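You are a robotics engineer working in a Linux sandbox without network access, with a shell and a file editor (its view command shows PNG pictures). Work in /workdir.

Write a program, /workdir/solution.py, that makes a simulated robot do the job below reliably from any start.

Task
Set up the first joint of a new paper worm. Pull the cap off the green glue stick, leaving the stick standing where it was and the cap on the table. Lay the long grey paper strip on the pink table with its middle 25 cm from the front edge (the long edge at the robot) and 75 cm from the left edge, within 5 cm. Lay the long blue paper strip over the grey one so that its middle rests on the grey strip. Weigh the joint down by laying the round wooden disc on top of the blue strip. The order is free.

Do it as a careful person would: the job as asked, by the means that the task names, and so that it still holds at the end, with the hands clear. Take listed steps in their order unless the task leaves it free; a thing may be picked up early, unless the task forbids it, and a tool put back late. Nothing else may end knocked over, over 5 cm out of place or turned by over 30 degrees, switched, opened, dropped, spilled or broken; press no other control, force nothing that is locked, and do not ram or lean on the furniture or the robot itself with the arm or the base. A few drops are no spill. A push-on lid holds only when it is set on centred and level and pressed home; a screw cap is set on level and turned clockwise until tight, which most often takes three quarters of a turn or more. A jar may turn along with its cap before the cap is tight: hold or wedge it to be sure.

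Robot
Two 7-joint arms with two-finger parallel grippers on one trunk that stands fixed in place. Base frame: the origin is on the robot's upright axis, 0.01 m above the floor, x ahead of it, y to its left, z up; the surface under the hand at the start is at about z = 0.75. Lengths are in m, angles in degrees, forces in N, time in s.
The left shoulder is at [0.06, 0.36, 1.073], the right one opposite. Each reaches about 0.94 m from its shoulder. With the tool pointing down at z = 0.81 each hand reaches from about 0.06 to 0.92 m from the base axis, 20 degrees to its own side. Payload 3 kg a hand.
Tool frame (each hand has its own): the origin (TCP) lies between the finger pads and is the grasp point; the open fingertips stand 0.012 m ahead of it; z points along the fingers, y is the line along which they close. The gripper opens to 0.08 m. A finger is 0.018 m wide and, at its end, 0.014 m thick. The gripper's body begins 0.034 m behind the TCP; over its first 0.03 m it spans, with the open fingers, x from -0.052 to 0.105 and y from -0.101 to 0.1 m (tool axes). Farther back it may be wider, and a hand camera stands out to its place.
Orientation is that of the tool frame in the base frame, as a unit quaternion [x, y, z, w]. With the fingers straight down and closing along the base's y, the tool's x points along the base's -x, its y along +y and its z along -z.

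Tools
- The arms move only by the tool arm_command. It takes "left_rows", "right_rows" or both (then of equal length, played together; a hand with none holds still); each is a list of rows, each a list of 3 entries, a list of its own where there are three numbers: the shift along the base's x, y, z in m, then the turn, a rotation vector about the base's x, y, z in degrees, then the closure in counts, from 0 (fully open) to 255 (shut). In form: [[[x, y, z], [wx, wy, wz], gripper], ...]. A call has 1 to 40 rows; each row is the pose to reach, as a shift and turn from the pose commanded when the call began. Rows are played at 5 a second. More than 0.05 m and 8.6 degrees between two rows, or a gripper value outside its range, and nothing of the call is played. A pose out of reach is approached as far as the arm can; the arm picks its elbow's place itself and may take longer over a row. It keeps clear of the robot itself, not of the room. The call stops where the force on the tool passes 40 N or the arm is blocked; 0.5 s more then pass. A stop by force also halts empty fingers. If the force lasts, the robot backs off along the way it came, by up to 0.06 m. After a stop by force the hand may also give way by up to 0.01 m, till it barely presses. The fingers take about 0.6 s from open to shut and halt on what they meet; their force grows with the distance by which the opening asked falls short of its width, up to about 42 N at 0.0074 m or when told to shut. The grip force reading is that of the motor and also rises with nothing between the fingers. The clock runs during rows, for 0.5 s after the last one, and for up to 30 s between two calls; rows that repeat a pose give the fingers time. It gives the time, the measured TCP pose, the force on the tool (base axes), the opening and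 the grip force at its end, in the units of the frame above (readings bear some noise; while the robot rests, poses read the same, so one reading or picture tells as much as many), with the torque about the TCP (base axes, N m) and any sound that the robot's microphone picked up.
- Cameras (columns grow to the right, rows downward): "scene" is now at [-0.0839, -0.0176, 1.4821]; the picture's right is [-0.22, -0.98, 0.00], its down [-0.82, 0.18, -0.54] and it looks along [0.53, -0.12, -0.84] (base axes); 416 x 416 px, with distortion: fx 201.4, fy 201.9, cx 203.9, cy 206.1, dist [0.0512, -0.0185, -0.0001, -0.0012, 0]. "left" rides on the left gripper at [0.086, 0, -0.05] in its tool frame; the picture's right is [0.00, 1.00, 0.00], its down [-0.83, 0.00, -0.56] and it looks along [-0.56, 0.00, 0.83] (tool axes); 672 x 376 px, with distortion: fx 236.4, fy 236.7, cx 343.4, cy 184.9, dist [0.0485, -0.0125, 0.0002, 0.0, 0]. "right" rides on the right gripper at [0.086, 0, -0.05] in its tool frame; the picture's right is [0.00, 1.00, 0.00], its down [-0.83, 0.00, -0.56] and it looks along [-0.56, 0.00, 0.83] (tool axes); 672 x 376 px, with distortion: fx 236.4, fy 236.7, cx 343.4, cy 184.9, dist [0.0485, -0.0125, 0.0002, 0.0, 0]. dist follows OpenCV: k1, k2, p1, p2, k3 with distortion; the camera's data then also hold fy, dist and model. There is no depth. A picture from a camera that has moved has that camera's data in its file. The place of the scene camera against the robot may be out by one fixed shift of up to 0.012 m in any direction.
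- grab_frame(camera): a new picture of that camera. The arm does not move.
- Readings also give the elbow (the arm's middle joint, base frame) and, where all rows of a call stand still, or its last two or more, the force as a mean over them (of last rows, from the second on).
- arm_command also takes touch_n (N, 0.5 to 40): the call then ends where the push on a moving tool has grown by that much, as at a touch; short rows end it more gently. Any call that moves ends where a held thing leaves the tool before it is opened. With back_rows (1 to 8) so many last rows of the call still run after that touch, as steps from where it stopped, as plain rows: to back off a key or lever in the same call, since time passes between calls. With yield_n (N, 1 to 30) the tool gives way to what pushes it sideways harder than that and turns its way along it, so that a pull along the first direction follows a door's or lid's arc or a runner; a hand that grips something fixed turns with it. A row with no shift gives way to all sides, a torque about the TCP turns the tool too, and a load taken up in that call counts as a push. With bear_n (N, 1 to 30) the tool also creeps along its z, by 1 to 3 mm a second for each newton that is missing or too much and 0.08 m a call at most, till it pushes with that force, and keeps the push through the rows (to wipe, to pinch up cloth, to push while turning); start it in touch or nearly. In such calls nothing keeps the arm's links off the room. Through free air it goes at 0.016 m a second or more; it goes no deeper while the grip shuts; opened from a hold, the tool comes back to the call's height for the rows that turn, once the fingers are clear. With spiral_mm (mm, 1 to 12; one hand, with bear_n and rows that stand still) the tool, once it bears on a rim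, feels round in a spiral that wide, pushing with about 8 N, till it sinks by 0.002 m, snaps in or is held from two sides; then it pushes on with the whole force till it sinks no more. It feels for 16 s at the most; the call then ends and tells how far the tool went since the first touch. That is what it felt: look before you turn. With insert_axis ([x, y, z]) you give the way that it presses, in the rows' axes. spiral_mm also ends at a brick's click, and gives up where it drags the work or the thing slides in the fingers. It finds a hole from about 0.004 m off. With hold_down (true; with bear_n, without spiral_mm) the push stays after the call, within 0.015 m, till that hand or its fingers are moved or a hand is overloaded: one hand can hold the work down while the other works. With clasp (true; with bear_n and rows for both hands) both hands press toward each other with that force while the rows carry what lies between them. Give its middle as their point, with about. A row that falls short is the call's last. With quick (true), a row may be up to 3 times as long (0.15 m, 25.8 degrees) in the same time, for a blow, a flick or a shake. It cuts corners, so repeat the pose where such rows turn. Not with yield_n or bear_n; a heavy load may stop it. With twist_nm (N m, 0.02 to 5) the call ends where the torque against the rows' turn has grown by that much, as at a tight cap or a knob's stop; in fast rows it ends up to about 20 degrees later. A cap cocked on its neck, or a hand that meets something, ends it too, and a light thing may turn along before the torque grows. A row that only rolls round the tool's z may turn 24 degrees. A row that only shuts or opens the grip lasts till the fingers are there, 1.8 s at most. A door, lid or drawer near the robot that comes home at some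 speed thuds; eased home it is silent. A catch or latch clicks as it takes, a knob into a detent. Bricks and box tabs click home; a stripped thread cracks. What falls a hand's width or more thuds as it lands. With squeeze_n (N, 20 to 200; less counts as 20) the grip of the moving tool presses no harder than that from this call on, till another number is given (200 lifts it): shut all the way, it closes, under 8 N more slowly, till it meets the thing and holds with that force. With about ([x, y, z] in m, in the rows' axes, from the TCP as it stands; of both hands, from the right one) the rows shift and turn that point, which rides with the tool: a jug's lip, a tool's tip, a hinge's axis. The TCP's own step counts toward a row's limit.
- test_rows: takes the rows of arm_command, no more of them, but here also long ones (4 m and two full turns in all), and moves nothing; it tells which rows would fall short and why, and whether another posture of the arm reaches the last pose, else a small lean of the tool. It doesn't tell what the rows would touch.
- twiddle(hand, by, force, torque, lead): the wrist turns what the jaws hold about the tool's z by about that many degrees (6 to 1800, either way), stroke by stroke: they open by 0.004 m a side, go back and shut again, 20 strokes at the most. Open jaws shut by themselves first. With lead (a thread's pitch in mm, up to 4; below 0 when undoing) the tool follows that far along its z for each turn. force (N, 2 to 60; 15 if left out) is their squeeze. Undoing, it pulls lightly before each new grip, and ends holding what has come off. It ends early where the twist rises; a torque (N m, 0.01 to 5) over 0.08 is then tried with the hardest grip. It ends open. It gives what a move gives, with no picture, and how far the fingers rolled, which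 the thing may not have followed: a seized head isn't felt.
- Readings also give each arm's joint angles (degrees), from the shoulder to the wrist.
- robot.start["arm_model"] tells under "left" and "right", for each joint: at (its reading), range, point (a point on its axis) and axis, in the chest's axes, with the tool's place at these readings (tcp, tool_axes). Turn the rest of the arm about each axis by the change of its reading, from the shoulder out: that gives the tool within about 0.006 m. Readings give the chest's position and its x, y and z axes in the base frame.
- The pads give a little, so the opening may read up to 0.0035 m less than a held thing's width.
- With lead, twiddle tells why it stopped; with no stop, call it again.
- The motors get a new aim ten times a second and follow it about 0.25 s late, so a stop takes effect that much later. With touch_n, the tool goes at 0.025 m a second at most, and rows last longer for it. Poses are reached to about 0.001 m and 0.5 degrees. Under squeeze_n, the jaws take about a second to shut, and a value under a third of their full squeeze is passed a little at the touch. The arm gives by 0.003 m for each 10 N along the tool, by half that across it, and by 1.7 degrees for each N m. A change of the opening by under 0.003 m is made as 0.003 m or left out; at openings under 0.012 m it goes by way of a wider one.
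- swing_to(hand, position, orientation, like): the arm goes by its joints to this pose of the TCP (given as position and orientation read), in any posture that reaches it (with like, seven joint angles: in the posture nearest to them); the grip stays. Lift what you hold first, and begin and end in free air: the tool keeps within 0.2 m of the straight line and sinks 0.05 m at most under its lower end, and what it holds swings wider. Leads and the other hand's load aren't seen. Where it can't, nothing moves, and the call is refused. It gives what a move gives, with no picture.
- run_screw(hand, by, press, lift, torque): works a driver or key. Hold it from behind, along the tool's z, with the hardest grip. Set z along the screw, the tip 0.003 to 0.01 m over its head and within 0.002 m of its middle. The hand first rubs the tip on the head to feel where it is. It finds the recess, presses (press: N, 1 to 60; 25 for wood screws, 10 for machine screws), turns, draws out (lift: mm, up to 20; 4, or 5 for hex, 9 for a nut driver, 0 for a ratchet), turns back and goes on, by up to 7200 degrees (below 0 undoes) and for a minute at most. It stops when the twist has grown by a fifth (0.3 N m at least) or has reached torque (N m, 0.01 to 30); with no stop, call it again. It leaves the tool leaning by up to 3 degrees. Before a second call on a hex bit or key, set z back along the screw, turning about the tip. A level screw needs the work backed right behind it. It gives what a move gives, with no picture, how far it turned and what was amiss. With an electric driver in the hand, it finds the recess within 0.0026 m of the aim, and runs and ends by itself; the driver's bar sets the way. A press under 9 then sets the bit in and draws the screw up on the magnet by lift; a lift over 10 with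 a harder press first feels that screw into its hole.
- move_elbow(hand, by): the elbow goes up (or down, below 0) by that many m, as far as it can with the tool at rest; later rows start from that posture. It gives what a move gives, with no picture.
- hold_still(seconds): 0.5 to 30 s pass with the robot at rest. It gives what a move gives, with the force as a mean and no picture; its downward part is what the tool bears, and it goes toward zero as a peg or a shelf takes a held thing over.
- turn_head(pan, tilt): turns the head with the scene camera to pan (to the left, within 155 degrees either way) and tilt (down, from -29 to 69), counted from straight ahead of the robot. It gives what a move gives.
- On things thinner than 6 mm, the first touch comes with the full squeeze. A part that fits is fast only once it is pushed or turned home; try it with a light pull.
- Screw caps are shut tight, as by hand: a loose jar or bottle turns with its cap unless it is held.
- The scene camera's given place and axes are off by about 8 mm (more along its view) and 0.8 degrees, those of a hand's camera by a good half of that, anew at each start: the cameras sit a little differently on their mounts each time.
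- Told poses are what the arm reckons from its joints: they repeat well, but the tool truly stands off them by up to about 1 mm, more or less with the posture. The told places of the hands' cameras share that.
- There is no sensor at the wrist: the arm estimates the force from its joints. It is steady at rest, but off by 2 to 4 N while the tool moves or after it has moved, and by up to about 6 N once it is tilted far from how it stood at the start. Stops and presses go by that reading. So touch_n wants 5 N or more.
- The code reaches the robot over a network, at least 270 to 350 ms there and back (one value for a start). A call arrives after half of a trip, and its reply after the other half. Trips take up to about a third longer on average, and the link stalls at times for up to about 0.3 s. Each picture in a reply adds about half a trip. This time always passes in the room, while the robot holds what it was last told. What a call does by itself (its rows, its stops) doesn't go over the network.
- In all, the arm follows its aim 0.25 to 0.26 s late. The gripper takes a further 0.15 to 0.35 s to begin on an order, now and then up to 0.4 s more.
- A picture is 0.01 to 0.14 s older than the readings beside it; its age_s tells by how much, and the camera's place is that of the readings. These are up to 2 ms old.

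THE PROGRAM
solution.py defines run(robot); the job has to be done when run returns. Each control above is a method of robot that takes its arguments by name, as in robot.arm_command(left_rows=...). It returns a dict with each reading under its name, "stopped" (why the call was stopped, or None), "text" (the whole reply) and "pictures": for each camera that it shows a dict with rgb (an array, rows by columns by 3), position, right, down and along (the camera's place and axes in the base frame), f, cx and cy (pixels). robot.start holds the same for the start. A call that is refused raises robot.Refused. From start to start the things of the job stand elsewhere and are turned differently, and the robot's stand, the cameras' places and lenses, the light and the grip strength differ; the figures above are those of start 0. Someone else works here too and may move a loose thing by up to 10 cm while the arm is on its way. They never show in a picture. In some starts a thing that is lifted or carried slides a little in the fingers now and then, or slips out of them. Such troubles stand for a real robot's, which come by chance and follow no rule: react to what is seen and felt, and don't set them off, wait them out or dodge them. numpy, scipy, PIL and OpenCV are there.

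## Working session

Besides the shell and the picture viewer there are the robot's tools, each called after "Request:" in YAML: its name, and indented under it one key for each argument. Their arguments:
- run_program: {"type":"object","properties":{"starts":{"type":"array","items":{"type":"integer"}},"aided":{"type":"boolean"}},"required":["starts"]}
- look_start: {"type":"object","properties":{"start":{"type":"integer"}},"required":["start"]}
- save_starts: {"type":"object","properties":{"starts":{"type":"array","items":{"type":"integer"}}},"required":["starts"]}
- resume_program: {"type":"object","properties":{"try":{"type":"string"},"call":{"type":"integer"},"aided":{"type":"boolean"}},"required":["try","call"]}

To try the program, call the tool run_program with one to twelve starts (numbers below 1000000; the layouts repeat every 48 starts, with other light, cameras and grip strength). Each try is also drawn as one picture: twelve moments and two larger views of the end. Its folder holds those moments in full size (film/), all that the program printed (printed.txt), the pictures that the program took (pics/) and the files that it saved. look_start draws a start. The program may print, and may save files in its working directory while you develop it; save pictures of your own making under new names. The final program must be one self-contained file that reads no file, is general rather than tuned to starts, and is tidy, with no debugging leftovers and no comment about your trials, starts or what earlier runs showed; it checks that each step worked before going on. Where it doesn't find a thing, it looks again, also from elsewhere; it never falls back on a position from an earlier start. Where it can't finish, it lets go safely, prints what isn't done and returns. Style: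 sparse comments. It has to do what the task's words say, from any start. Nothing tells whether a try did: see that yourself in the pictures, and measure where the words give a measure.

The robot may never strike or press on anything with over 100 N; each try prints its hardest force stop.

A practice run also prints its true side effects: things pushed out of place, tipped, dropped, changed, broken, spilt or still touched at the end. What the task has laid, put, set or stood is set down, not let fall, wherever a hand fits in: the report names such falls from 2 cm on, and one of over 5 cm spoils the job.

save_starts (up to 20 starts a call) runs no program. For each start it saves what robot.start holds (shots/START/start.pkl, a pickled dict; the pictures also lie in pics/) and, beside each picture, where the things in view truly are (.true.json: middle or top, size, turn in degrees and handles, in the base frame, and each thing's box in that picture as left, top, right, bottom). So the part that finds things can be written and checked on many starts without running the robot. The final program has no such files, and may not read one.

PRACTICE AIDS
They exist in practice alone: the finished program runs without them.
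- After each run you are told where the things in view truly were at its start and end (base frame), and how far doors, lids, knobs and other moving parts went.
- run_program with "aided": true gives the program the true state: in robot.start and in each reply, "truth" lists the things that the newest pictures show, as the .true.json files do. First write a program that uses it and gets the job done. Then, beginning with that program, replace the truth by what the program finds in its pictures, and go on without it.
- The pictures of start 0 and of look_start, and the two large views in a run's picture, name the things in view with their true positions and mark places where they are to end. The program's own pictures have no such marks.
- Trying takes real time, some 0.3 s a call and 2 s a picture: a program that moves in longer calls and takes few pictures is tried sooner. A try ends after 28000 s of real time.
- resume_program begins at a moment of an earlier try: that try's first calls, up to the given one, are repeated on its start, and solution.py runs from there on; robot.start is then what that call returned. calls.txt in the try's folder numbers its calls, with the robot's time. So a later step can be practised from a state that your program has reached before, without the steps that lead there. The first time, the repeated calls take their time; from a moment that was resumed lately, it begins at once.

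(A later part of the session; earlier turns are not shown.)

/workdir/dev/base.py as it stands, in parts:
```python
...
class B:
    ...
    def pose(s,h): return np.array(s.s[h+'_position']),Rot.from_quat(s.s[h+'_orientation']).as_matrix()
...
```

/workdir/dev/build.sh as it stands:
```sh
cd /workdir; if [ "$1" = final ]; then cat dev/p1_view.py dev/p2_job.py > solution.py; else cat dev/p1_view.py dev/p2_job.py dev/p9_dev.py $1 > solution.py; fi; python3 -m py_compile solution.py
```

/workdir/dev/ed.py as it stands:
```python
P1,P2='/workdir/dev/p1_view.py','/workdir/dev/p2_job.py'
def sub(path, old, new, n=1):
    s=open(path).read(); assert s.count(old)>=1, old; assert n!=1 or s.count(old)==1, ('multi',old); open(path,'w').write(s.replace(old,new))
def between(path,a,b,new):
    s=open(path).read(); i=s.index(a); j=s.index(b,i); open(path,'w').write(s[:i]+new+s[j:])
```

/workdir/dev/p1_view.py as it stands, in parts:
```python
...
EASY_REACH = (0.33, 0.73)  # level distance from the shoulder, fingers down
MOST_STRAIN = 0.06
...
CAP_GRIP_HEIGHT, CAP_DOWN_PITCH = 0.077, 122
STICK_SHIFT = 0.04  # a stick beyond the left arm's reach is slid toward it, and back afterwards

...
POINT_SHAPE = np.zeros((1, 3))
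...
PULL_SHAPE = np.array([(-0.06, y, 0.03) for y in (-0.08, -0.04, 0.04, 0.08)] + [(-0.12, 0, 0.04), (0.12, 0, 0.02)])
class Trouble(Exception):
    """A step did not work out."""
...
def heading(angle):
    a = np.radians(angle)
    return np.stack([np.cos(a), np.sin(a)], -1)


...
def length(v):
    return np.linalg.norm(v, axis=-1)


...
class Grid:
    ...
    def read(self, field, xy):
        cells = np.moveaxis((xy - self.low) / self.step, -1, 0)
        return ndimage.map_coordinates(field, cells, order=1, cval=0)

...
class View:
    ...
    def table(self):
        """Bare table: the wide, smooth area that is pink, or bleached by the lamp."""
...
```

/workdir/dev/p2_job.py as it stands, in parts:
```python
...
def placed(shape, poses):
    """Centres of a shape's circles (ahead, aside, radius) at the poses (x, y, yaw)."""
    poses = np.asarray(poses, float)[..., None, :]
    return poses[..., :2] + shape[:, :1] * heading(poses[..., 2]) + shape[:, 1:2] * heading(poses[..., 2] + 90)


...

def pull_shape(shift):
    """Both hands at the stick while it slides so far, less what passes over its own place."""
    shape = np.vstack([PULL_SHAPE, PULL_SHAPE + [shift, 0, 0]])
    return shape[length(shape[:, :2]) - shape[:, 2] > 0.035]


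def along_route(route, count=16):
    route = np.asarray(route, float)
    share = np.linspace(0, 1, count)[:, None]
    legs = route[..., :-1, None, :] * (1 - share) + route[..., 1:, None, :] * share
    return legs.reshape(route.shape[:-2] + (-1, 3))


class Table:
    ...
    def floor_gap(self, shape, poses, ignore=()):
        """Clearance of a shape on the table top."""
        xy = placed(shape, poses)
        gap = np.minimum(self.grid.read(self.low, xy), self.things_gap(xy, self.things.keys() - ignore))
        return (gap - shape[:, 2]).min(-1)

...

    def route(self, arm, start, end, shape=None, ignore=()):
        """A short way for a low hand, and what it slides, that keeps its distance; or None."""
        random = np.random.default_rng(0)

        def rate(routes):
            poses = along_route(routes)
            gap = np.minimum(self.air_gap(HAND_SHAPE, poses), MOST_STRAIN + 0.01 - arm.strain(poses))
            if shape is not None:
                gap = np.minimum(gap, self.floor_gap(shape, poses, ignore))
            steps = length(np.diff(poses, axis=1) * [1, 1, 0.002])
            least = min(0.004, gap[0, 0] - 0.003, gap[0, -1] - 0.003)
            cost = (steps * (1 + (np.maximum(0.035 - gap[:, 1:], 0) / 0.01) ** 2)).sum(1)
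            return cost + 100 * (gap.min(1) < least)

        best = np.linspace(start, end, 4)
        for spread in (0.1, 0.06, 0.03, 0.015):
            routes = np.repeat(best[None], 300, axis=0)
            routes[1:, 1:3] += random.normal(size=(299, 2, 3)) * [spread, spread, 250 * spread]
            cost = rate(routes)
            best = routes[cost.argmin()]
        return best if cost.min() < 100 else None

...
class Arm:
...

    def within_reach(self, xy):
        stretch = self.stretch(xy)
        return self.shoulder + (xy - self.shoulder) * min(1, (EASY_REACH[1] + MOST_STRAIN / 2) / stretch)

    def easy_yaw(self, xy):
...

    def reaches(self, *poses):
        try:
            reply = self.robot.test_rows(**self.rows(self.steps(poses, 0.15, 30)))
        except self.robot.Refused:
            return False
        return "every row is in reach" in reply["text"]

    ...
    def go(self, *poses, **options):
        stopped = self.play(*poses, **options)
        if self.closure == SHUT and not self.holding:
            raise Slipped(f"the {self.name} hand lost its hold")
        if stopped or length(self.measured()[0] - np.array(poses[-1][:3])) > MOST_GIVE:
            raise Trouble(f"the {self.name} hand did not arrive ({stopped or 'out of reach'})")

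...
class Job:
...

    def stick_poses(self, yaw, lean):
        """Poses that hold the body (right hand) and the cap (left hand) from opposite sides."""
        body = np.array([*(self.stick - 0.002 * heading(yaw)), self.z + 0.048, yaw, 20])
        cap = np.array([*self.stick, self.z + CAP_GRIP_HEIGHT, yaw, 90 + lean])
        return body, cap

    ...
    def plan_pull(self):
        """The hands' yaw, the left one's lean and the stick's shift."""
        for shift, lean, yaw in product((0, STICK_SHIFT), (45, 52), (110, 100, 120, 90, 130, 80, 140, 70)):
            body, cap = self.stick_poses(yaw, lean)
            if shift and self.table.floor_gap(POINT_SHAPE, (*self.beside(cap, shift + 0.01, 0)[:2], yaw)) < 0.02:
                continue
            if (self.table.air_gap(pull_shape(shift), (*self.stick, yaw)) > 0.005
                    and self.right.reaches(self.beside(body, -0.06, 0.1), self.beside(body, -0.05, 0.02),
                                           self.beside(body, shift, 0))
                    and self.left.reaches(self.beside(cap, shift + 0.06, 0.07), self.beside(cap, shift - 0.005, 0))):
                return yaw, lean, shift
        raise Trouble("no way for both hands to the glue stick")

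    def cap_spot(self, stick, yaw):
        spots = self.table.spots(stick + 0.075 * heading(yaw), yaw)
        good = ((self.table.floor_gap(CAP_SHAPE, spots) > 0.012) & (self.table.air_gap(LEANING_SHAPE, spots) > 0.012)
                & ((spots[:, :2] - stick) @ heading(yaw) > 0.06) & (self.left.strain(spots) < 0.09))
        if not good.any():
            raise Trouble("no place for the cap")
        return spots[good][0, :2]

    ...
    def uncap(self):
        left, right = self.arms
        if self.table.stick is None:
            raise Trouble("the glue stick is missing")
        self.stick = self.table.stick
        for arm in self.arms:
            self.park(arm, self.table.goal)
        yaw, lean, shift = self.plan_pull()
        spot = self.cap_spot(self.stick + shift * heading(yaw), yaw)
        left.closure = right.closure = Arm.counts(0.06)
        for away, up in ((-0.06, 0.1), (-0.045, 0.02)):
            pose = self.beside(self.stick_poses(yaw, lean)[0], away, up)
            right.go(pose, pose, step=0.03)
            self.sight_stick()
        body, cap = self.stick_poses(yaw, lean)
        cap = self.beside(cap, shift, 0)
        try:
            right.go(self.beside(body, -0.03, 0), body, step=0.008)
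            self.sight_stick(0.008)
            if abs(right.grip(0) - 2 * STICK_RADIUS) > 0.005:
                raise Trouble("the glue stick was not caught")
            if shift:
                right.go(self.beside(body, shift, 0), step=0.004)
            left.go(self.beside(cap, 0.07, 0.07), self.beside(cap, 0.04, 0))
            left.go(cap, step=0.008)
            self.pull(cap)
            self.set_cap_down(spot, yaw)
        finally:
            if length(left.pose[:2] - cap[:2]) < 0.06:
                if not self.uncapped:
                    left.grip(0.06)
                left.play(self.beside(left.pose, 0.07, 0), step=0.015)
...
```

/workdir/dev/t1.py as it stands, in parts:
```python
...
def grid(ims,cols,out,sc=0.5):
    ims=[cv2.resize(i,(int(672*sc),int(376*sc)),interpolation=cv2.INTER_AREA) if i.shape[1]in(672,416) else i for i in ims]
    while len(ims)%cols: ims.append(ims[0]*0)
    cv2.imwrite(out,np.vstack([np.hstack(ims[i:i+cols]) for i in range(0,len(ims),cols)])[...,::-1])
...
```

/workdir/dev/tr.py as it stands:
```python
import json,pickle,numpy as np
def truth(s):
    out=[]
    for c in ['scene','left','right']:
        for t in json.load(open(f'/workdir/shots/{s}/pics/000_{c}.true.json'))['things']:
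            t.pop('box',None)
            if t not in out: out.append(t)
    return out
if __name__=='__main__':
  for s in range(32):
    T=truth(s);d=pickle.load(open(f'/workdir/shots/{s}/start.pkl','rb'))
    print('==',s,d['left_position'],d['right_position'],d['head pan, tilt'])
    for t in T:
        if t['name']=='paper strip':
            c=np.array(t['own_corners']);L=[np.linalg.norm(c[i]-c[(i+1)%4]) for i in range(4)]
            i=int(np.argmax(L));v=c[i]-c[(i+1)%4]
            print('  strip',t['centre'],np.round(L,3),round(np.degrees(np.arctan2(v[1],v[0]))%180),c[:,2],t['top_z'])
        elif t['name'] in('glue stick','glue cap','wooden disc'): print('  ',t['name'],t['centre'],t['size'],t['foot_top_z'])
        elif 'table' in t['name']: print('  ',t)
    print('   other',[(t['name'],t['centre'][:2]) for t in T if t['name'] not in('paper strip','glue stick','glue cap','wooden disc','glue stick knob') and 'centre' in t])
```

```bash
cd /workdir && python3 - <<'E'
import sys; sys.path.insert(0,'dev')
from ed import *
sub(P1,"STICK_SHIFT = 0.04  #","STICK_SHIFTS = (0, 0.045, 0.09)  #")
between(P2,'def pull_shape(','def along_route(','')
sub(P2,'''    def route(self, arm''','''    def room_to_pull(self, shift, yaw):
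        """Whether the stick and the hands at it are clear of other things, there and when it is shifted."""
        way = along_route([(*self.stick, yaw), (*(self.stick + shift), yaw)], 5)
        hands, radii = placed(PULL_SHAPE, way), PULL_SHAPE[:, 2]
        air = (self.grid.read(self.high, hands) > radii + 0.005) | (length(hands - self.stick) < radii + 0.035)
        floor = (self.floor_gap(POINT_SHAPE, way) > 0.02) | (length(way[:, :2] - self.stick) < 0.04)
        return air.all() and floor.all()

    def route(self, arm''')
sub(P2,'''    def within_reach(self, xy):
        stretch = self.stretch(xy)
        return self.shoulder + (xy - self.shoulder) * min(1, (EASY_REACH[1] + MOST_STRAIN / 2) / stretch)
''','''    def outward(self, xy):
        return (xy[:2] - self.shoulder) / self.stretch(xy)

    def within_reach(self, xy):
        return self.shoulder + self.outward(xy) * min(self.stretch(xy), EASY_REACH[1] + MOST_STRAIN / 2)
''')
sub(P2,'''    def reaches(self, *poses):
        try:
''','''    def reaches(self, *poses):
        """Whether the arm can go through the poses with some reach to spare."""
        poses = [pose + [*(0.01 * self.outward(pose)), 0, 0, 0] for pose in poses]
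        try:
''')
between(P2,'    def stick_poses(','    def cap_spot(','''    def stick_poses(self, yaw, lean, shift=0):
        """Poses that hold the body (right hand) and the cap (left hand) from opposite sides."""
        stick = self.stick + shift
        body = np.array([*(stick - 0.002 * heading(yaw)), self.z + 0.048, yaw, 20])
        cap = np.array([*stick, self.z + CAP_GRIP_HEIGHT, yaw, 90 + lean])
        return body, cap

    @staticmethod
    def beside(pose, away, up):
        return pose + [*(away * heading(pose[3])), up, 0, 0]

    def plan_pull(self):
        """The hands' yaw, the left one's lean and the stick's shift."""
        for distance, lean, yaw in product(STICK_SHIFTS, (45, 52), (110, 100, 120, 90, 130, 80, 140, 70)):
            shift = -distance * self.left.outward(self.stick)
            body = self.stick_poses(yaw, lean)[0]
            shifted, cap = self.stick_poses(yaw, lean, shift)
            approach = self.beside(body, -0.06, 0.1), self.beside(body, -0.05, 0.02), self.beside(body, -0.03, 0)
            if (self.table.room_to_pull(shift, yaw) and self.right.reaches(*approach, body, shifted)
                    and self.left.reaches(self.beside(cap, 0.07, 0.07), cap)):
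                return yaw, lean, shift
        raise Trouble("no way for both hands to the glue stick")

''')
sub(P2,'self.cap_spot(self.stick + shift * heading(yaw), yaw)','self.cap_spot(self.stick + shift, yaw)')
sub(P2,'''        body, cap = self.stick_poses(yaw, lean)
        cap = self.beside(cap, shift, 0)
''','''        body = self.stick_poses(yaw, lean)[0]
        shifted, cap = self.stick_poses(yaw, lean, shift)
''')
sub(P2,'''            if shift:
                right.go(self.beside(body, shift, 0), step=0.004)
''','''            if shift.any():
                right.go(shifted, step=0.004)
''')
E
cat > dev/x_shift.py <<'E'
STICK_SHIFTS = (0.09,)
E
sh dev/build.sh dev/x_shift.py;  awk 'length>120' dev/p1_view.py dev/p2_job.py; grep -n "uncap/park" runs/021_start124/log.txt | head -1 | cut -c1-60
```

```text
120:102 206.5 uncap/park/go l [0.329, 0.4265, 1.0345] [1.5, 
```

Request:
resume_program:
  try: "024_start106"
  call: 102
  aided: true

```text
start 106: the program ran to its end; ended at 349 s after 66 calls; force stops 0; side effects: none; picture: runs/025_start106/film.png
truly, at the start (base frame, m): glue stick middle [0.761, -0.205, 0.801], turned -94.0 degrees; paper strip middle [0.894, 0.238, 0.759], its own corners [[1.036, 0.197, 0.759], [0.762, 0.307, 0.762], [0.752, 0.279, 0.761], [1.026, 0.169, 0.758]], 100% lying open; pink craft table top [0.816, 0.111, 0.758], turned -94.0 degrees; paper strip middle [0.822, -0.035, 0.758], its own corners [[0.923, 0.075, 0.759], [0.704, -0.127, 0.758], [0.721, -0.146, 0.758], [0.94, 0.057, 0.759]], 100% lying open; wooden disc middle [0.623, -0.114, 0.761], turned 83.0 degrees; glue cap middle [0.761, -0.205, 0.832], turned -94.0 degrees; paper circle middle [0.69, -0.28, 0.758], its own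 corners [[0.672, -0.26, 0.758], [0.669, -0.298, 0.758], [0.707, -0.301, 0.758], [0.71, -0.263, 0.758]], 100% lying open; paper slip middle [0.671, -0.399, 0.758], its own corners [[0.634, -0.346, 0.758], [0.633, -0.451, 0.758], [0.707, -0.452, 0.758], [0.708, -0.347, 0.758]], 100% lying open; glue stick knob middle [0.761, -0.205, 0.764], turned to -0.0 degrees (shut 0.0, open 360.0); mixing dish middle [0.805, -0.409, 0.768], turned -94.0 degrees; paint brush middle [0.878, -0.319, 0.761], turned 0.0 degrees; paint brush middle [0.886, -0.281, 0.761], turned -12.0 degrees; jar cap middle [0.9, -0.112, 0.792], turned -94.0 degrees; jar cap middle [0.894, -0.082, 0.792], turned -94.0 degrees; paint jar middle [0.9, -0.112, 0.777], turned -94.0 degrees; paint jar middle [0.894, -0.082, 0.777], turned -94.0 degrees
truly, at the end (base frame, m): glue stick middle [0.761, -0.206, 0.801], turned -95.0 degrees; paper strip middle [0.613, 0.115, 0.758], its own corners [[0.704, -0.002, 0.759], [0.547, 0.249, 0.76], [0.522, 0.232, 0.76], [0.68, -0.018, 0.759]], 100% lying open; pink craft table top [0.816, 0.111, 0.758], turned -94.0 degrees; paper strip middle [0.616, 0.115, 0.758], its own corners [[0.737, 0.203, 0.759], [0.482, 0.048, 0.758], [0.495, 0.026, 0.758], [0.75, 0.181, 0.759]], 100% lying open; wooden disc middle [0.613, 0.112, 0.761], turned 125.0 degrees; paper slip middle [0.671, -0.399, 0.758], its own corners [[0.634, -0.346, 0.758], [0.633, -0.451, 0.758], [0.707, -0.452, 0.758], [0.708, -0.347, 0.758]], 100% lying open; paper circle middle [0.69, -0.28, 0.758], its own corners [[0.672, -0.26, 0.758], [0.669, -0.298, 0.758], [0.707, -0.301, 0.758], [0.71, -0.263, 0.758]], 100% lying open; mixing dish middle [0.805, -0.409, 0.768], turned -94.0 degrees; glue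 middle [0.761, -0.206, 0.804], slid to 0.0 (shut 0.0, open 0.004); glue stick knob middle [0.761, -0.206, 0.764], turned to 0.0 degrees (shut 0.0, open 360.0); glue cap middle [0.624, -0.094, 0.769], turned -94.0 degrees; paint brush middle [0.878, -0.319, 0.761], turned 0.0 degrees; paint brush middle [0.886, -0.281, 0.761], turned -12.0 degrees
truly, parts that move: glue stick knob turns from 0 (shut) to 360 (open) degrees: -0 at the start, -0 to -0 on the way, 0 at the end; peg's sprung half turns from 0 (shut) to 14 (open) degrees: -0 at the start, -0 to -0 on the way, -0 at the end; peg's sprung half turns from 0 (shut) to 14 (open) degrees: -0 at the start, -0 to -0 on the way, -0 at the end; peg's sprung half turns from 0 (shut) to 14 (open) degrees: -0 at the start, -0 to -0 on the way, -0 at the end; stapler head turns from 4 (shut) to 0 (open) degrees: 4 at the start, 4 to 4 on the way, 4 at the end; staple magazine turns from 0 (shut) to 7 (open) degrees: 7 at the start, 7 to 7 on the way, 7 at the end; glue slides from 0 (shut) to 4 (open) mm: 0 at the start, 0 to 0 on the way, 0 at the end
done
```

Request:
save_starts:
  starts: [480,481,482,483,484,485,486,487,488,489,490,491,492,493,494,495,496,497,498,499]

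```text
shots/480: start.pkl, pics/000_scene.true.json, pics/000_right.true.json, pics/000_left.true.json
shots/481: start.pkl, pics/000_scene.true.json, pics/000_right.true.json, pics/000_left.true.json
shots/482: start.pkl, pics/000_scene.true.json, pics/000_right.true.json, pics/000_left.true.json
shots/483: start.pkl, pics/000_scene.true.json, pics/000_right.true.json, pics/000_left.true.json
shots/484: start.pkl, pics/000_scene.true.json, pics/000_right.true.json, pics/000_left.true.json
shots/485: start.pkl, pics/000_scene.true.json, pics/000_right.true.json, pics/000_left.true.json
shots/486: start.pkl, pics/000_scene.true.json, pics/000_right.true.json, pics/000_left.true.json
shots/487: start.pkl, pics/000_scene.true.json, pics/000_right.true.json, pics/000_left.true.json
shots/488: start.pkl, pics/000_scene.true.json, pics/000_right.true.json, pics/000_left.true.json
shots/489: start.pkl, pics/000_scene.true.json, pics/000_right.true.json, pics/000_left.true.json
shots/490: start.pkl, pics/000_scene.true.json, pics/000_right.true.json, pics/000_left.true.json
shots/491: start.pkl, pics/000_scene.true.json, pics/000_right.true.json, pics/000_left.true.json
shots/492: start.pkl, pics/000_scene.true.json, pics/000_right.true.json, pics/000_left.true.json
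shots/493: start.pkl, pics/000_scene.true.json, pics/000_right.true.json, pics/000_left.true.json
shots/494: start.pkl, pics/000_scene.true.json, pics/000_right.true.json, pics/000_left.true.json
shots/495: start.pkl, pics/000_scene.true.json, pics/000_right.true.json, pics/000_left.true.json
shots/496: start.pkl, pics/000_scene.true.json, pics/000_right.true.json, pics/000_left.true.json
shots/497: start.pkl, pics/000_scene.true.json, pics/000_right.true.json, pics/000_left.true.json
shots/498: start.pkl, pics/000_scene.true.json, pics/000_right.true.json, pics/000_left.true.json
shots/499: start.pkl, pics/000_scene.true.json, pics/000_right.true.json, pics/000_left.true.json
```

Request:
save_starts:
  starts: [500,501,502,503,504,505,506,507,508,509,510,511,512,513,514,515,516,517,154,202]

```text
shots/500: start.pkl, pics/000_scene.true.json, pics/000_right.true.json, pics/000_left.true.json
shots/501: start.pkl, pics/000_scene.true.json, pics/000_right.true.json, pics/000_left.true.json
shots/502: start.pkl, pics/000_scene.true.json, pics/000_right.true.json, pics/000_left.true.json
shots/503: start.pkl, pics/000_scene.true.json, pics/000_right.true.json, pics/000_left.true.json
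shots/504: start.pkl, pics/000_scene.true.json, pics/000_right.true.json, pics/000_left.true.json
shots/505: start.pkl, pics/000_scene.true.json, pics/000_right.true.json, pics/000_left.true.json
shots/506: start.pkl, pics/000_scene.true.json, pics/000_right.true.json, pics/000_left.true.json
shots/507: start.pkl, pics/000_scene.true.json, pics/000_right.true.json, pics/000_left.true.json
shots/508: start.pkl, pics/000_scene.true.json, pics/000_right.true.json, pics/000_left.true.json
shots/509: start.pkl, pics/000_scene.true.json, pics/000_right.true.json, pics/000_left.true.json
shots/510: start.pkl, pics/000_scene.true.json, pics/000_right.true.json, pics/000_left.true.json
shots/511: start.pkl, pics/000_scene.true.json, pics/000_right.true.json, pics/000_left.true.json
shots/512: start.pkl, pics/000_scene.true.json, pics/000_right.true.json, pics/000_left.true.json
shots/513: start.pkl, pics/000_scene.true.json, pics/000_right.true.json, pics/000_left.true.json
shots/514: start.pkl, pics/000_scene.true.json, pics/000_right.true.json, pics/000_left.true.json
shots/515: start.pkl, pics/000_scene.true.json, pics/000_right.true.json, pics/000_left.true.json
shots/516: start.pkl, pics/000_scene.true.json, pics/000_right.true.json, pics/000_left.true.json
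shots/517: start.pkl, pics/000_scene.true.json, pics/000_right.true.json, pics/000_left.true.json
shots/154: start.pkl, pics/000_scene.true.json, pics/000_right.true.json, pics/000_left.true.json
shots/202: start.pkl, pics/000_scene.true.json, pics/000_right.true.json, pics/000_left.true.json
```

Request:
save_starts:
  starts: [250,298,346,162,210,258,306,320,368,416,192,240,288,172,220,268,145,193,167,215]

```text
shots/250: start.pkl, pics/000_scene.true.json, pics/000_right.true.json, pics/000_left.true.json
shots/298: start.pkl, pics/000_scene.true.json, pics/000_right.true.json, pics/000_left.true.json
shots/346: start.pkl, pics/000_scene.true.json, pics/000_right.true.json, pics/000_left.true.json
shots/162: start.pkl, pics/000_scene.true.json, pics/000_right.true.json, pics/000_left.true.json
shots/210: start.pkl, pics/000_scene.true.json, pics/000_right.true.json, pics/000_left.true.json
shots/258: start.pkl, pics/000_scene.true.json, pics/000_right.true.json, pics/000_left.true.json
shots/306: start.pkl, pics/000_scene.true.json, pics/000_right.true.json, pics/000_left.true.json
shots/320: start.pkl, pics/000_scene.true.json, pics/000_right.true.json, pics/000_left.true.json
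shots/368: start.pkl, pics/000_scene.true.json, pics/000_right.true.json, pics/000_left.true.json
shots/416: start.pkl, pics/000_scene.true.json, pics/000_right.true.json, pics/000_left.true.json
shots/192: start.pkl, pics/000_scene.true.json, pics/000_right.true.json, pics/000_left.true.json
shots/240: start.pkl, pics/000_scene.true.json, pics/000_right.true.json, pics/000_left.true.json
shots/288: start.pkl, pics/000_scene.true.json, pics/000_right.true.json, pics/000_left.true.json
shots/172: start.pkl, pics/000_scene.true.json, pics/000_right.true.json, pics/000_left.true.json
shots/220: start.pkl, pics/000_scene.true.json, pics/000_right.true.json, pics/000_left.true.json
shots/268: start.pkl, pics/000_scene.true.json, pics/000_right.true.json, pics/000_left.true.json
shots/145: start.pkl, pics/000_scene.true.json, pics/000_right.true.json, pics/000_left.true.json
shots/193: start.pkl, pics/000_scene.true.json, pics/000_right.true.json, pics/000_left.true.json
shots/167: start.pkl, pics/000_scene.true.json, pics/000_right.true.json, pics/000_left.true.json
shots/215: start.pkl, pics/000_scene.true.json, pics/000_right.true.json, pics/000_left.true.json
```

```bash
cd /workdir && python3 - <<'E'
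import sys,os; sys.path.insert(0,'dev')
from tr import *
from collections import defaultdict
G=defaultdict(lambda: defaultdict(list))
for s in sorted(map(int,os.listdir('shots'))):
    t=[t for t in truth(s) if 'table' in t['name']][0]
    G[s%48][tuple(round(v,2) for v in t['top'][:2])].append(s)
for l in sorted(G):
    if len(G[l])>1 or max(k[0] for k in G[l])>0.72: print(l,dict(G[l]))
E
```

```text
0 {(0.76, 0.13): [0, 192, 240, 288, 480]}
2 {(0.69, 0.14): [2], (0.73, 0.19): [482]}
10 {(0.76, 0.07): [10, 202, 298, 346, 490], (0.82, 0.11): [154, 250]}
18 {(0.79, 0.13): [18], (0.74, 0.18): [162, 210, 258, 306, 498]}
23 {(0.73, 0.21): [23, 167, 215, 503]}
29 {(0.68, 0.12): [29], (0.78, 0.12): [509]}
32 {(0.83, 0.18): [320, 368, 416, 512]}
34 {(0.78, 0.12): [514]}
```

```bash
cd /workdir && sh dev/build.sh
```

```text
(no output)
```

Request:
run_program:
  starts: [154,250,509,514,172,320]
  aided: true

```text
start 154: the program ran to its end; ended at 292 s after 162 calls; force stops 0; side effects: none; picture: runs/029_start154/film.png
truly, at the start (base frame, m): glue stick middle [0.761, -0.205, 0.803], turned -94.0 degrees; paper strip middle [0.894, 0.238, 0.761], its own corners [[1.036, 0.197, 0.762], [0.762, 0.307, 0.765], [0.752, 0.279, 0.764], [1.026, 0.169, 0.761]], 100% lying open; pink craft table top [0.816, 0.111, 0.76], turned -94.0 degrees; paper strip middle [0.822, -0.035, 0.761], its own corners [[0.923, 0.075, 0.761], [0.704, -0.127, 0.761], [0.721, -0.146, 0.761], [0.94, 0.057, 0.762]], 100% lying open; wooden disc middle [0.623, -0.114, 0.763], turned 83.0 degrees; glue cap middle [0.761, -0.205, 0.834], turned -94.0 degrees; paper circle middle [0.69, -0.28, 0.761], its own corners [[0.672, -0.26, 0.761], [0.669, -0.298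, 0.761], [0.707, -0.3, 0.761], [0.71, -0.263, 0.761]], 100% lying open; paper slip middle [0.671, -0.399, 0.761], its own corners [[0.634, -0.346, 0.761], [0.633, -0.451, 0.761], [0.707, -0.452, 0.761], [0.708, -0.347, 0.761]], 100% lying open; glue stick knob middle [0.761, -0.205, 0.766], turned to -0.0 degrees (shut 0.0, open 360.0); mixing dish middle [0.805, -0.409, 0.771], turned -94.0 degrees
truly, at the end (base frame, m): glue stick middle [0.76, -0.206, 0.803], turned -94.0 degrees; paper strip middle [0.617, 0.131, 0.761], its own corners [[0.71, 0.015, 0.761], [0.551, 0.265, 0.763], [0.526, 0.248, 0.763], [0.685, -0.001, 0.761]], 100% lying open; pink craft table top [0.816, 0.111, 0.76], turned -94.0 degrees; paper strip middle [0.62, 0.129, 0.761], its own corners [[0.738, 0.22, 0.762], [0.488, 0.059, 0.761], [0.501, 0.037, 0.761], [0.751, 0.199, 0.761]], 100% lying open; wooden disc middle [0.618, 0.127, 0.764], turned 125.0 degrees; paper slip middle [0.671, -0.399, 0.761], its own corners [[0.634, -0.346, 0.761], [0.633, -0.451, 0.761], [0.707, -0.452, 0.761], [0.708, -0.347, 0.761]], 100% lying open; paper circle middle [0.69, -0.28, 0.761], its own corners [[0.672, -0.26, 0.761], [0.669, -0.298, 0.761], [0.707, -0.3, 0.761], [0.71, -0.263, 0.761]], 100% lying open; mixing dish middle [0.805, -0.409, 0.771], turned -94.0 degrees; glue middle [0.76, -0.206, 0.807], slid to 0.0 (shut 0.0, open 0.004); glue stick knob middle [0.76, -0.206, 0.766], turned to 0.1 degrees (shut 0.0, open 360.0); glue cap middle [0.66, -0.105, 0.772], turned -94.0 degrees; paint brush middle [0.878, -0.319, 0.764], turned 0.0 degrees; paint brush middle [0.886, -0.281, 0.764], turned -12.0 degrees
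truly, parts that move: glue stick knob turns from 0 (shut) to 360 (open) degrees: -0 at the start, -0 to 0.1 on the way, 0.1 at the end; peg's sprung half turns from 0 (shut) to 14 (open) degrees: -0 at the start, -0 to -0 on the way, -0 at the end; peg's sprung half turns from 0 (shut) to 14 (open) degrees: -0 at the start, -0 to -0 on the way, -0 at the end; peg's sprung half turns from 0 (shut) to 14 (open) degrees: -0 at the start, -0 to -0 on the way, -0 at the end; stapler head turns from 4 (shut) to 0 (open) degrees: 4 at the start, 4 to 4 on the way, 4 at the end; staple magazine turns from 0 (shut) to 7 (open) degrees: 7 at the start, 7 to 7 on the way, 7 at the end; glue slides from 0 (shut) to 4 (open) mm: 0 at the start, 0 to 0 on the way, 0 at the end
done

start 250: the program ran to its end; ended at 295 s after 162 calls; force stops 0; side effects: none; picture: runs/029_start250/film.png
truly, at the start (base frame, m): glue stick middle [0.761, -0.205, 0.802], turned -94.0 degrees; paper strip middle [0.894, 0.238, 0.76], its own corners [[1.036, 0.197, 0.761], [0.762, 0.307, 0.764], [0.752, 0.279, 0.763], [1.026, 0.169, 0.76]], 100% lying open; pink craft table top [0.816, 0.111, 0.76], turned -94.0 degrees; paper strip middle [0.822, -0.035, 0.76], its own corners [[0.923, 0.075, 0.76], [0.704, -0.127, 0.76], [0.721, -0.146, 0.76], [0.94, 0.057, 0.761]], 100% lying open; wooden disc middle [0.623, -0.114, 0.762], turned 83.0 degrees; paper slip middle [0.671, -0.399, 0.76], its own corners [[0.634, -0.346, 0.76], [0.633, -0.451, 0.76], [0.707, -0.452, 0.76], [0.708, -0.347, 0.76]], 100% lying open; paper circle middle [0.69, -0.28, 0.76], its own corners [[0.672, -0.26, 0.76], [0.669, -0.298, 0.76], [0.707, -0.3, 0.76], [0.71, -0.263, 0.76]],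 100% lying open; glue cap middle [0.761, -0.205, 0.833], turned -94.0 degrees; mixing dish middle [0.805, -0.409, 0.77], turned -94.0 degrees; glue stick knob middle [0.761, -0.205, 0.765], turned to -0.0 degrees (shut 0.0, open 360.0); paint brush middle [0.878, -0.319, 0.763], turned 0.0 degrees; paint brush middle [0.886, -0.281, 0.763], turned -12.0 degrees; pen cap middle [0.72, 0.475, 0.765], turned -176.0 degrees; googly eye middle [0.929, -0.437, 0.765], turned 46.0 degrees; googly eye middle [0.93, -0.475, 0.765], turned 116.0 degrees; small tray middle [0.942, -0.45, 0.766], turned -94.0 degrees
truly, at the end (base frame, m): glue stick middle [0.762, -0.205, 0.802], turned -94.0 degrees; paper strip middle [0.614, 0.116, 0.76], its own corners [[0.704, -0.001, 0.76], [0.549, 0.25, 0.762], [0.524, 0.234, 0.762], [0.68, -0.017, 0.761]], 100% lying open; pink craft table top [0.816, 0.111, 0.76], turned -94.0 degrees; paper strip middle [0.615, 0.111, 0.76], its own corners [[0.735, 0.201, 0.76], [0.483, 0.042, 0.76], [0.496, 0.02, 0.76], [0.748, 0.179, 0.761]], 100% lying open; wooden disc middle [0.616, 0.111, 0.763], turned 125.0 degrees; paper slip middle [0.671, -0.399, 0.76], its own corners [[0.634, -0.346, 0.76], [0.633, -0.451, 0.76], [0.707, -0.452, 0.76], [0.708, -0.347, 0.76]], 100% lying open; paper circle middle [0.69, -0.28, 0.76], its own corners [[0.672, -0.26, 0.76], [0.669, -0.298, 0.76], [0.707, -0.3, 0.76], [0.71, -0.263, 0.76]], 100% lying open; mixing dish middle [0.805, -0.409, 0.77], turned -94.0 degrees; glue middle [0.762, -0.205, 0.806], slid to 0.0 (shut 0.0, open 0.004); glue stick knob middle [0.762, -0.205, 0.765], turned to 0.0 degrees (shut 0.0, open 360.0); paint brush middle [0.878, -0.319, 0.763], turned 0.0 degrees; paint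 brush middle [0.886, -0.281, 0.763], turned -12.0 degrees
truly, parts that move: glue stick knob turns from 0 (shut) to 360 (open) degrees: -0 at the start, -0 to -0 on the way, 0 at the end; peg's sprung half turns from 0 (shut) to 14 (open) degrees: -0 at the start, -0 to -0 on the way, -0 at the end; peg's sprung half turns from 0 (shut) to 14 (open) degrees: -0 at the start, -0 to -0 on the way, -0 at the end; peg's sprung half turns from 0 (shut) to 14 (open) degrees: -0 at the start, -0 to -0 on the way, -0 at the end; stapler head turns from 4 (shut) to 0 (open) degrees: 4 at the start, 4 to 4 on the way, 4 at the end; staple magazine turns from 0 (shut) to 7 (open) degrees: 7 at the start, 7 to 7 on the way, 7 at the end; glue slides from 0 (shut) to 4 (open) mm: -0 at the start, -0 to -0 on the way, 0 at the end
done

start 509: the program ran to its end; ended at 272 s after 148 calls; force stops 0; side effects: none; picture: runs/029_start509/film.png
truly, at the start (base frame, m): glue stick middle [0.753, -0.202, 0.798], turned -89.0 degrees; paper strip middle [0.845, 0.251, 0.756], its own corners [[0.991, 0.223, 0.756], [0.708, 0.308, 0.759], [0.7, 0.279, 0.759], [0.983, 0.195, 0.756]], 100% lying open; pink craft table top [0.779, 0.118, 0.755], turned -89.0 degrees; paper strip middle [0.798, -0.027, 0.756], its own corners [[0.889, 0.092, 0.756], [0.69, -0.129, 0.756], [0.708, -0.147, 0.756], [0.907, 0.075, 0.756]], 100% lying open; wooden disc middle [0.421, -0.178, 0.758], turned -34.0 degrees; glue cap middle [0.753, -0.202, 0.829], turned -89.0 degrees; paper circle middle [0.69, -0.283, 0.755], its own corners [[0.67, -0.264, 0.755], [0.671, -0.302, 0.755], [0.709, -0.302, 0.755], [0.708, -0.264, 0.755]], 100% lying open; paper slip middle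 [0.681, -0.403, 0.755], its own corners [[0.64, -0.354, 0.755], [0.649, -0.459, 0.755], [0.722, -0.453, 0.755], [0.714, -0.348, 0.755]], 100% lying open; pen cap middle [0.651, 0.472, 0.761], turned -170.0 degrees; glue stick knob middle [0.753, -0.202, 0.761], turned to -0.0 degrees (shut 0.0, open 360.0); peg's sprung half middle [0.746, 0.502, 0.766], turned to -0.0 degrees (shut 0.0, open 14.0); felt pen middle [0.641, 0.525, 0.762], turned -170.0 degrees; clothes peg middle [0.744, 0.508, 0.76], turned -69.0 degrees; jar cap middle [0.875, -0.067, 0.79], turned -89.0 degrees; mixing dish middle [0.816, -0.401, 0.766], turned -89.0 degrees; jar cap middle [0.9, -0.042, 0.79], turned -89.0 degrees
truly, at the end (base frame, m): glue stick middle [0.754, -0.203, 0.798], turned -89.0 degrees; paper strip middle [0.575, 0.102, 0.756], its own corners [[0.687, 0.006, 0.756], [0.484, 0.22, 0.758], [0.463, 0.199, 0.758], [0.666, -0.015, 0.756]], 100% lying open; pink craft table top [0.779, 0.118, 0.755], turned -89.0 degrees; paper strip middle [0.576, 0.099, 0.756], its own corners [[0.674, 0.211, 0.756], [0.46, 0.004, 0.756], [0.477, -0.015, 0.756], [0.691, 0.193, 0.756]], 100% lying open; wooden disc middle [0.576, 0.102, 0.759], turned -49.0 degrees; paper slip middle [0.681, -0.403, 0.755], its own corners [[0.64, -0.354, 0.755], [0.649, -0.459, 0.755], [0.722, -0.453, 0.755], [0.714, -0.348, 0.755]], 100% lying open; paper circle middle [0.69, -0.283, 0.755], its own corners [[0.67, -0.264, 0.755], [0.671, -0.302, 0.755], [0.709, -0.302, 0.755], [0.708, -0.264, 0.755]], 100% lying open; mixing dish middle [0.816, -0.401, 0.766], turned -89.0 degrees; glue middle [0.754, -0.203, 0.802], slid to -0.0 (shut 0.0, open 0.004); glue stick knob middle [0.754, -0.203, 0.761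], turned to 0.0 degrees (shut 0.0, open 360.0); paint brush middle [0.881, -0.304, 0.759], turned 5.0 degrees
truly, parts that move: glue stick knob turns from 0 (shut) to 360 (open) degrees: -0 at the start, -0 to -0 on the way, 0 at the end; peg's sprung half turns from 0 (shut) to 14 (open) degrees: -0 at the start, -0 to -0 on the way, -0 at the end; peg's sprung half turns from 0 (shut) to 14 (open) degrees: -0 at the start, -0 to -0 on the way, -0 at the end; peg's sprung half turns from 0 (shut) to 14 (open) degrees: -0 at the start, -0 to -0 on the way, -0 at the end; glue slides from 0 (shut) to 4 (open) mm: -0 at the start, -0 to -0 on the way, -0 at the end
done

start 514: the program ran to its end; ended at 288 s after 161 calls; force stops 0; side effects: none; picture: runs/029_start514/film.png
truly, at the start (base frame, m): glue stick middle [0.763, -0.199, 0.805], turned -88.0 degrees; paper strip middle [0.842, 0.257, 0.763], its own corners [[0.989, 0.233, 0.763], [0.703, 0.311, 0.766], [0.696, 0.282, 0.765], [0.982, 0.205, 0.762]], 100% lying open; pink craft table top [0.78, 0.122, 0.762], turned -88.0 degrees; paper strip middle [0.803, -0.022, 0.762], its own corners [[0.89, 0.1, 0.763], [0.698, -0.127, 0.762], [0.716, -0.145, 0.762], [0.909, 0.083, 0.763]], 100% lying open; wooden disc middle [0.492, 0.022, 0.765], turned -72.0 degrees; glue cap middle [0.763, -0.199, 0.836], turned -88.0 degrees; paper circle middle [0.701, -0.281, 0.762], its own corners [[0.682, -0.263, 0.762], [0.683, -0.301, 0.762], [0.721, -0.299, 0.762], [0.72, -0.261, 0.762]], 100% lying open; glue stick knob middle [0.763, -0.199, 0.768], turned to -0.0 degrees (shut 0.0, open 360.0); paper slip middle [0.697, -0.402, 0.762], its own corners [[0.654, -0.353, 0.762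], [0.666, -0.458, 0.762], [0.739, -0.45, 0.762], [0.727, -0.345, 0.762]], 100% lying open; mixing dish middle [0.831, -0.396, 0.772], turned -88.0 degrees; pen cap middle [0.641, 0.472, 0.768], turned -169.0 degrees; paint brush middle [0.897, -0.259, 0.765], turned -6.0 degrees; paint brush middle [0.893, -0.297, 0.765], turned 6.0 degrees; jar cap middle [0.89, -0.089, 0.796], turned -88.0 degrees; jar cap middle [0.88, -0.06, 0.796], turned -88.0 degrees
truly, at the end (base frame, m): glue stick middle [0.763, -0.199, 0.805], turned -88.0 degrees; paper strip middle [0.575, 0.104, 0.762], its own corners [[0.689, 0.009, 0.763], [0.483, 0.221, 0.764], [0.462, 0.199, 0.764], [0.669, -0.012, 0.763]], 100% lying open; pink craft table top [0.78, 0.122, 0.762], turned -88.0 degrees; paper strip middle [0.579, 0.102, 0.762], its own corners [[0.676, 0.216, 0.763], [0.464, 0.007, 0.762], [0.482, -0.012, 0.762], [0.694, 0.198, 0.763]], 100% lying open; wooden disc middle [0.577, 0.103, 0.765], turned -109.0 degrees; paper slip middle [0.697, -0.402, 0.762], its own corners [[0.654, -0.353, 0.762], [0.666, -0.458, 0.762], [0.739, -0.45, 0.762], [0.727, -0.345, 0.762]], 100% lying open; paper circle middle [0.701, -0.281, 0.762], its own corners [[0.682, -0.263, 0.762], [0.683, -0.301, 0.762], [0.721, -0.299, 0.762], [0.72, -0.261, 0.762]], 100% lying open; glue middle [0.763, -0.199, 0.808], slid to 0.0 (shut 0.0, open 0.004); mixing dish middle [0.831, -0.396, 0.772], turned -88.0 degrees; glue stick knob middle [0.763, -0.199, 0.768], turned to 0.0 degrees (shut 0.0, open 360.0); paint brush middle [0.893, -0.297, 0.765], turned 6.0 degrees
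truly, parts that move: glue stick knob turns from 0 (shut) to 360 (open) degrees: -0 at the start, -0 to -0 on the way, 0 at the end; peg's sprung half turns from 0 (shut) to 14 (open) degrees: -0 at the start, -0 to -0 on the way, -0 at the end; peg's sprung half turns from 0 (shut) to 14 (open) degrees: -0 at the start, -0 to -0 on the way, -0 at the end; peg's sprung half turns from 0 (shut) to 14 (open) degrees: -0 at the start, -0 to -0 on the way, -0 at the end; stapler head turns from 4 (shut) to 0 (open) degrees: 4 at the start, 4 to 4 on the way, 4 at the end; glue slides from 0 (shut) to 4 (open) mm: 0 at the start, 0 to 0 on the way, 0 at the end
done

start 172: the program ran to its end; ended at 294 s after 146 calls; force stops 1, the hardest at 40 N; side effects: none; picture: runs/029_start172/film.png
truly, at the start (base frame, m): glue stick middle [0.653, -0.318, 0.797], turned -96.0 degrees; paper strip middle [0.795, 0.122, 0.755], its own corners [[0.937, 0.078, 0.755], [0.665, 0.194, 0.758], [0.654, 0.166, 0.757], [0.926, 0.051, 0.755]], 100% lying open; pink craft table top [0.715, -0.003, 0.754], turned -96.0 degrees; paper strip middle [0.717, -0.149, 0.755], its own corners [[0.821, -0.041, 0.755], [0.598, -0.239, 0.755], [0.614, -0.258, 0.755], [0.837, -0.06, 0.755]], 100% lying open; wooden disc middle [0.444, -0.035, 0.757], turned 122.0 degrees; glue cap middle [0.653, -0.318, 0.828], turned -96.0 degrees; paper circle middle [0.58, -0.392, 0.754], its own corners [[0.563, -0.371, 0.754], [0.56, -0.409, 0.754], [0.597, -0.412, 0.754], [0.601, -0.375, 0.754]], 100% lying open; paper slip middle [0.559, -0.51, 0.754], its own corners [[0.523, -0.456, 0.754], [0.52, -0.561, 0.754], [0.594, -0.564, 0.754], [0.597, -0.459, 0.754]], 100%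 lying open; glue stick knob middle [0.653, -0.318, 0.76], turned to -0.0 degrees (shut 0.0, open 360.0); mixing dish middle [0.693, -0.523, 0.765], turned -96.0 degrees; pen cap middle [0.627, 0.363, 0.76], turned -177.0 degrees; peg's sprung half middle [0.725, 0.382, 0.765], turned to -0.0 degrees (shut 0.0, open 14.0); paint brush middle [0.777, -0.397, 0.758], turned -14.0 degrees; paint brush middle [0.768, -0.434, 0.758], turned -2.0 degrees; felt pen middle [0.623, 0.417, 0.76], turned -177.0 degrees; clothes peg middle [0.723, 0.388, 0.758], turned -76.0 degrees
truly, at the end (base frame, m): glue stick middle [0.653, -0.319, 0.797], turned -96.0 degrees; paper strip middle [0.514, 0.002, 0.754], its own corners [[0.643, -0.07, 0.755], [0.401, 0.1, 0.756], [0.385, 0.075, 0.756], [0.627, -0.094, 0.755]], 100% lying open; pink craft table top [0.715, -0.003, 0.754], turned -96.0 degrees; paper strip middle [0.516, 0.002, 0.754], its own corners [[0.593, 0.13, 0.755], [0.42, -0.112, 0.755], [0.44, -0.127, 0.755], [0.613, 0.115, 0.755]], 100% lying open; wooden disc middle [0.517, 0.001, 0.758], turned 121.0 degrees; glue middle [0.653, -0.319, 0.8], slid to -0.0 (shut 0.0, open 0.004); paper circle middle [0.58, -0.392, 0.754], its own corners [[0.563, -0.371, 0.754], [0.56, -0.409, 0.754], [0.597, -0.412, 0.754], [0.601, -0.375, 0.754]], 100% lying open; paper slip middle [0.559, -0.51, 0.754], its own corners [[0.523, -0.456, 0.754], [0.52, -0.561, 0.754], [0.594, -0.564, 0.754], [0.597, -0.459, 0.754]], 100% lying open; glue stick knob middle [0.653, -0.319, 0.76], turned to 0.0 degrees (shut 0.0, open 360.0); mixing dish middle [0.693, -0.523, 0.765], turned -96.0 degrees; glue cap middle [0.614, -0.241, 0.765], turned -96.0 degrees; paint brush middle [0.768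, -0.434, 0.758], turned -2.0 degrees; paint brush middle [0.777, -0.397, 0.758], turned -14.0 degrees; jar cap middle [0.794, -0.228, 0.788], turned -96.0 degrees; googly eye middle [0.817, -0.554, 0.759], turned 44.0 degrees; paint jar middle [0.794, -0.228, 0.773], turned -96.0 degrees
truly, parts that move: glue stick knob turns from 0 (shut) to 360 (open) degrees: -0 at the start, -0 to -0 on the way, 0 at the end; peg's sprung half turns from 0 (shut) to 14 (open) degrees: -0 at the start, -0 to -0 on the way, -0 at the end; peg's sprung half turns from 0 (shut) to 14 (open) degrees: -0 at the start, -0 to -0 on the way, -0 at the end; stapler head turns from 4 (shut) to 0 (open) degrees: 4 at the start, 4 to 4 on the way, 4 at the end; staple magazine turns from 0 (shut) to 7 (open) degrees: 7 at the start, 7 to 7 on the way, 7 at the end; peg's sprung half turns from 0 (shut) to 14 (open) degrees: -0 at the start, -0 to -0 on the way, -0 at the end; glue slides from 0 (shut) to 4 (open) mm: 0 at the start, 0 to 0 on the way, -0 at the end
trouble: the disc is not between the fingers
done

start 320: the program ran to its end; ended at 297 s after 144 calls; force stops 0; side effects: none; picture: runs/029_start320/film.png
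truly, at the start (base frame, m): glue stick middle [0.768, -0.131, 0.798], turned -95.0 degrees; paper strip middle [0.908, 0.31, 0.756], its own corners [[1.05, 0.266, 0.756], [0.777, 0.382, 0.759], [0.767, 0.354, 0.758], [1.039, 0.239, 0.755]], 100% lying open; pink craft table top [0.828, 0.185, 0.755], turned -95.0 degrees; paper strip middle [0.831, 0.038, 0.755], its own corners [[0.934, 0.147, 0.756], [0.713, -0.052, 0.755], [0.729, -0.071, 0.755], [0.951, 0.128, 0.756]], 100% lying open; wooden disc middle [0.59, -0.244, 0.758], turned -26.0 degrees; glue cap middle [0.768, -0.131, 0.829], turned -95.0 degrees; paper circle middle [0.696, -0.205, 0.755], its own corners [[0.678, -0.184, 0.755], [0.675, -0.222, 0.755], [0.713, -0.225, 0.755], [0.716, -0.187, 0.755]], 100% lying open; paper slip middle [0.674, -0.323, 0.755], its own corners [[0.639, -0.27, 0.755], [0.636, -0.375, 0.755], [0.71, -0.376, 0.755], [0.713, -0.271, 0.755]], 100% lying open; glue stick knob middle [0.768, -0.131, 0.761], turned to -0.0 degrees (shut 0.0, open 360.0); mixing dish middle [0.809, -0.336, 0.765], turned -95.0 degrees; paint brush middle [0.883, -0.246, 0.758], turned -1.0 degrees; paint brush middle [0.892, -0.209, 0.758], turned -13.0 degrees; pen cap middle [0.738, 0.55, 0.761], turned -177.0 degrees; jar cap middle [0.909, -0.04, 0.789], turned -95.0 degrees; jar cap middle [0.903, -0.009, 0.789], turned -95.0 degrees; paint jar middle [0.909, -0.04, 0.774], turned -95.0 degrees
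truly, at the end (base frame, m): glue stick middle [0.767, -0.131, 0.798], turned -95.0 degrees; paper strip middle [0.623, 0.187, 0.755], its own corners [[0.7, 0.06, 0.756], [0.574, 0.328, 0.757], [0.548, 0.314, 0.757], [0.674, 0.047, 0.756]], 100% lying open; pink craft table top [0.828, 0.185, 0.755], turned -95.0 degrees; paper strip middle [0.624, 0.188, 0.755], its own corners [[0.754, 0.263, 0.756], [0.485, 0.136, 0.755], [0.495, 0.113, 0.755], [0.764, 0.24, 0.756]], 100% lying open; wooden disc middle [0.624, 0.189, 0.758], turned -33.0 degrees; paper slip middle [0.674, -0.323, 0.755], its own corners [[0.639, -0.27, 0.755], [0.636, -0.375, 0.755], [0.71, -0.376, 0.755], [0.713, -0.271, 0.755]], 100% lying open; mixing dish middle [0.809, -0.336, 0.765], turned -95.0 degrees; paper circle middle [0.696, -0.205, 0.755], its own corners [[0.678, -0.184, 0.755], [0.675, -0.222, 0.755], [0.713, -0.225, 0.755], [0.716, -0.187, 0.755]], 100% lying open; glue middle [0.767, -0.131, 0.801], slid to 0.0 (shut 0.0, open 0.004); glue stick knob middle [0.767, -0.131, 0.761], turned to 0.0 degrees (shut 0.0, open 360.0)
truly, parts that move: glue stick knob turns from 0 (shut) to 360 (open) degrees: -0 at the start, -0 to -0 on the way, 0 at the end; peg's sprung half turns from 0 (shut) to 14 (open) degrees: -0 at the start, -0 to -0 on the way, -0 at the end; peg's sprung half turns from 0 (shut) to 14 (open) degrees: -0 at the start, -0 to -0 on the way, -0 at the end; peg's sprung half turns from 0 (shut) to 14 (open) degrees: -0 at the start, -0 to -0 on the way, -0 at the end; stapler head turns from 4 (shut) to 0 (open) degrees: 4 at the start, 4 to 4 on the way, 4 at the end; staple magazine turns from 0 (shut) to 7 (open) degrees: 7 at the start, 7 to 7 on the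 way, 7 at the end; glue slides from 0 (shut) to 4 (open) mm: -0 at the start, -0 to -0 on the way, 0 at the end
done
```

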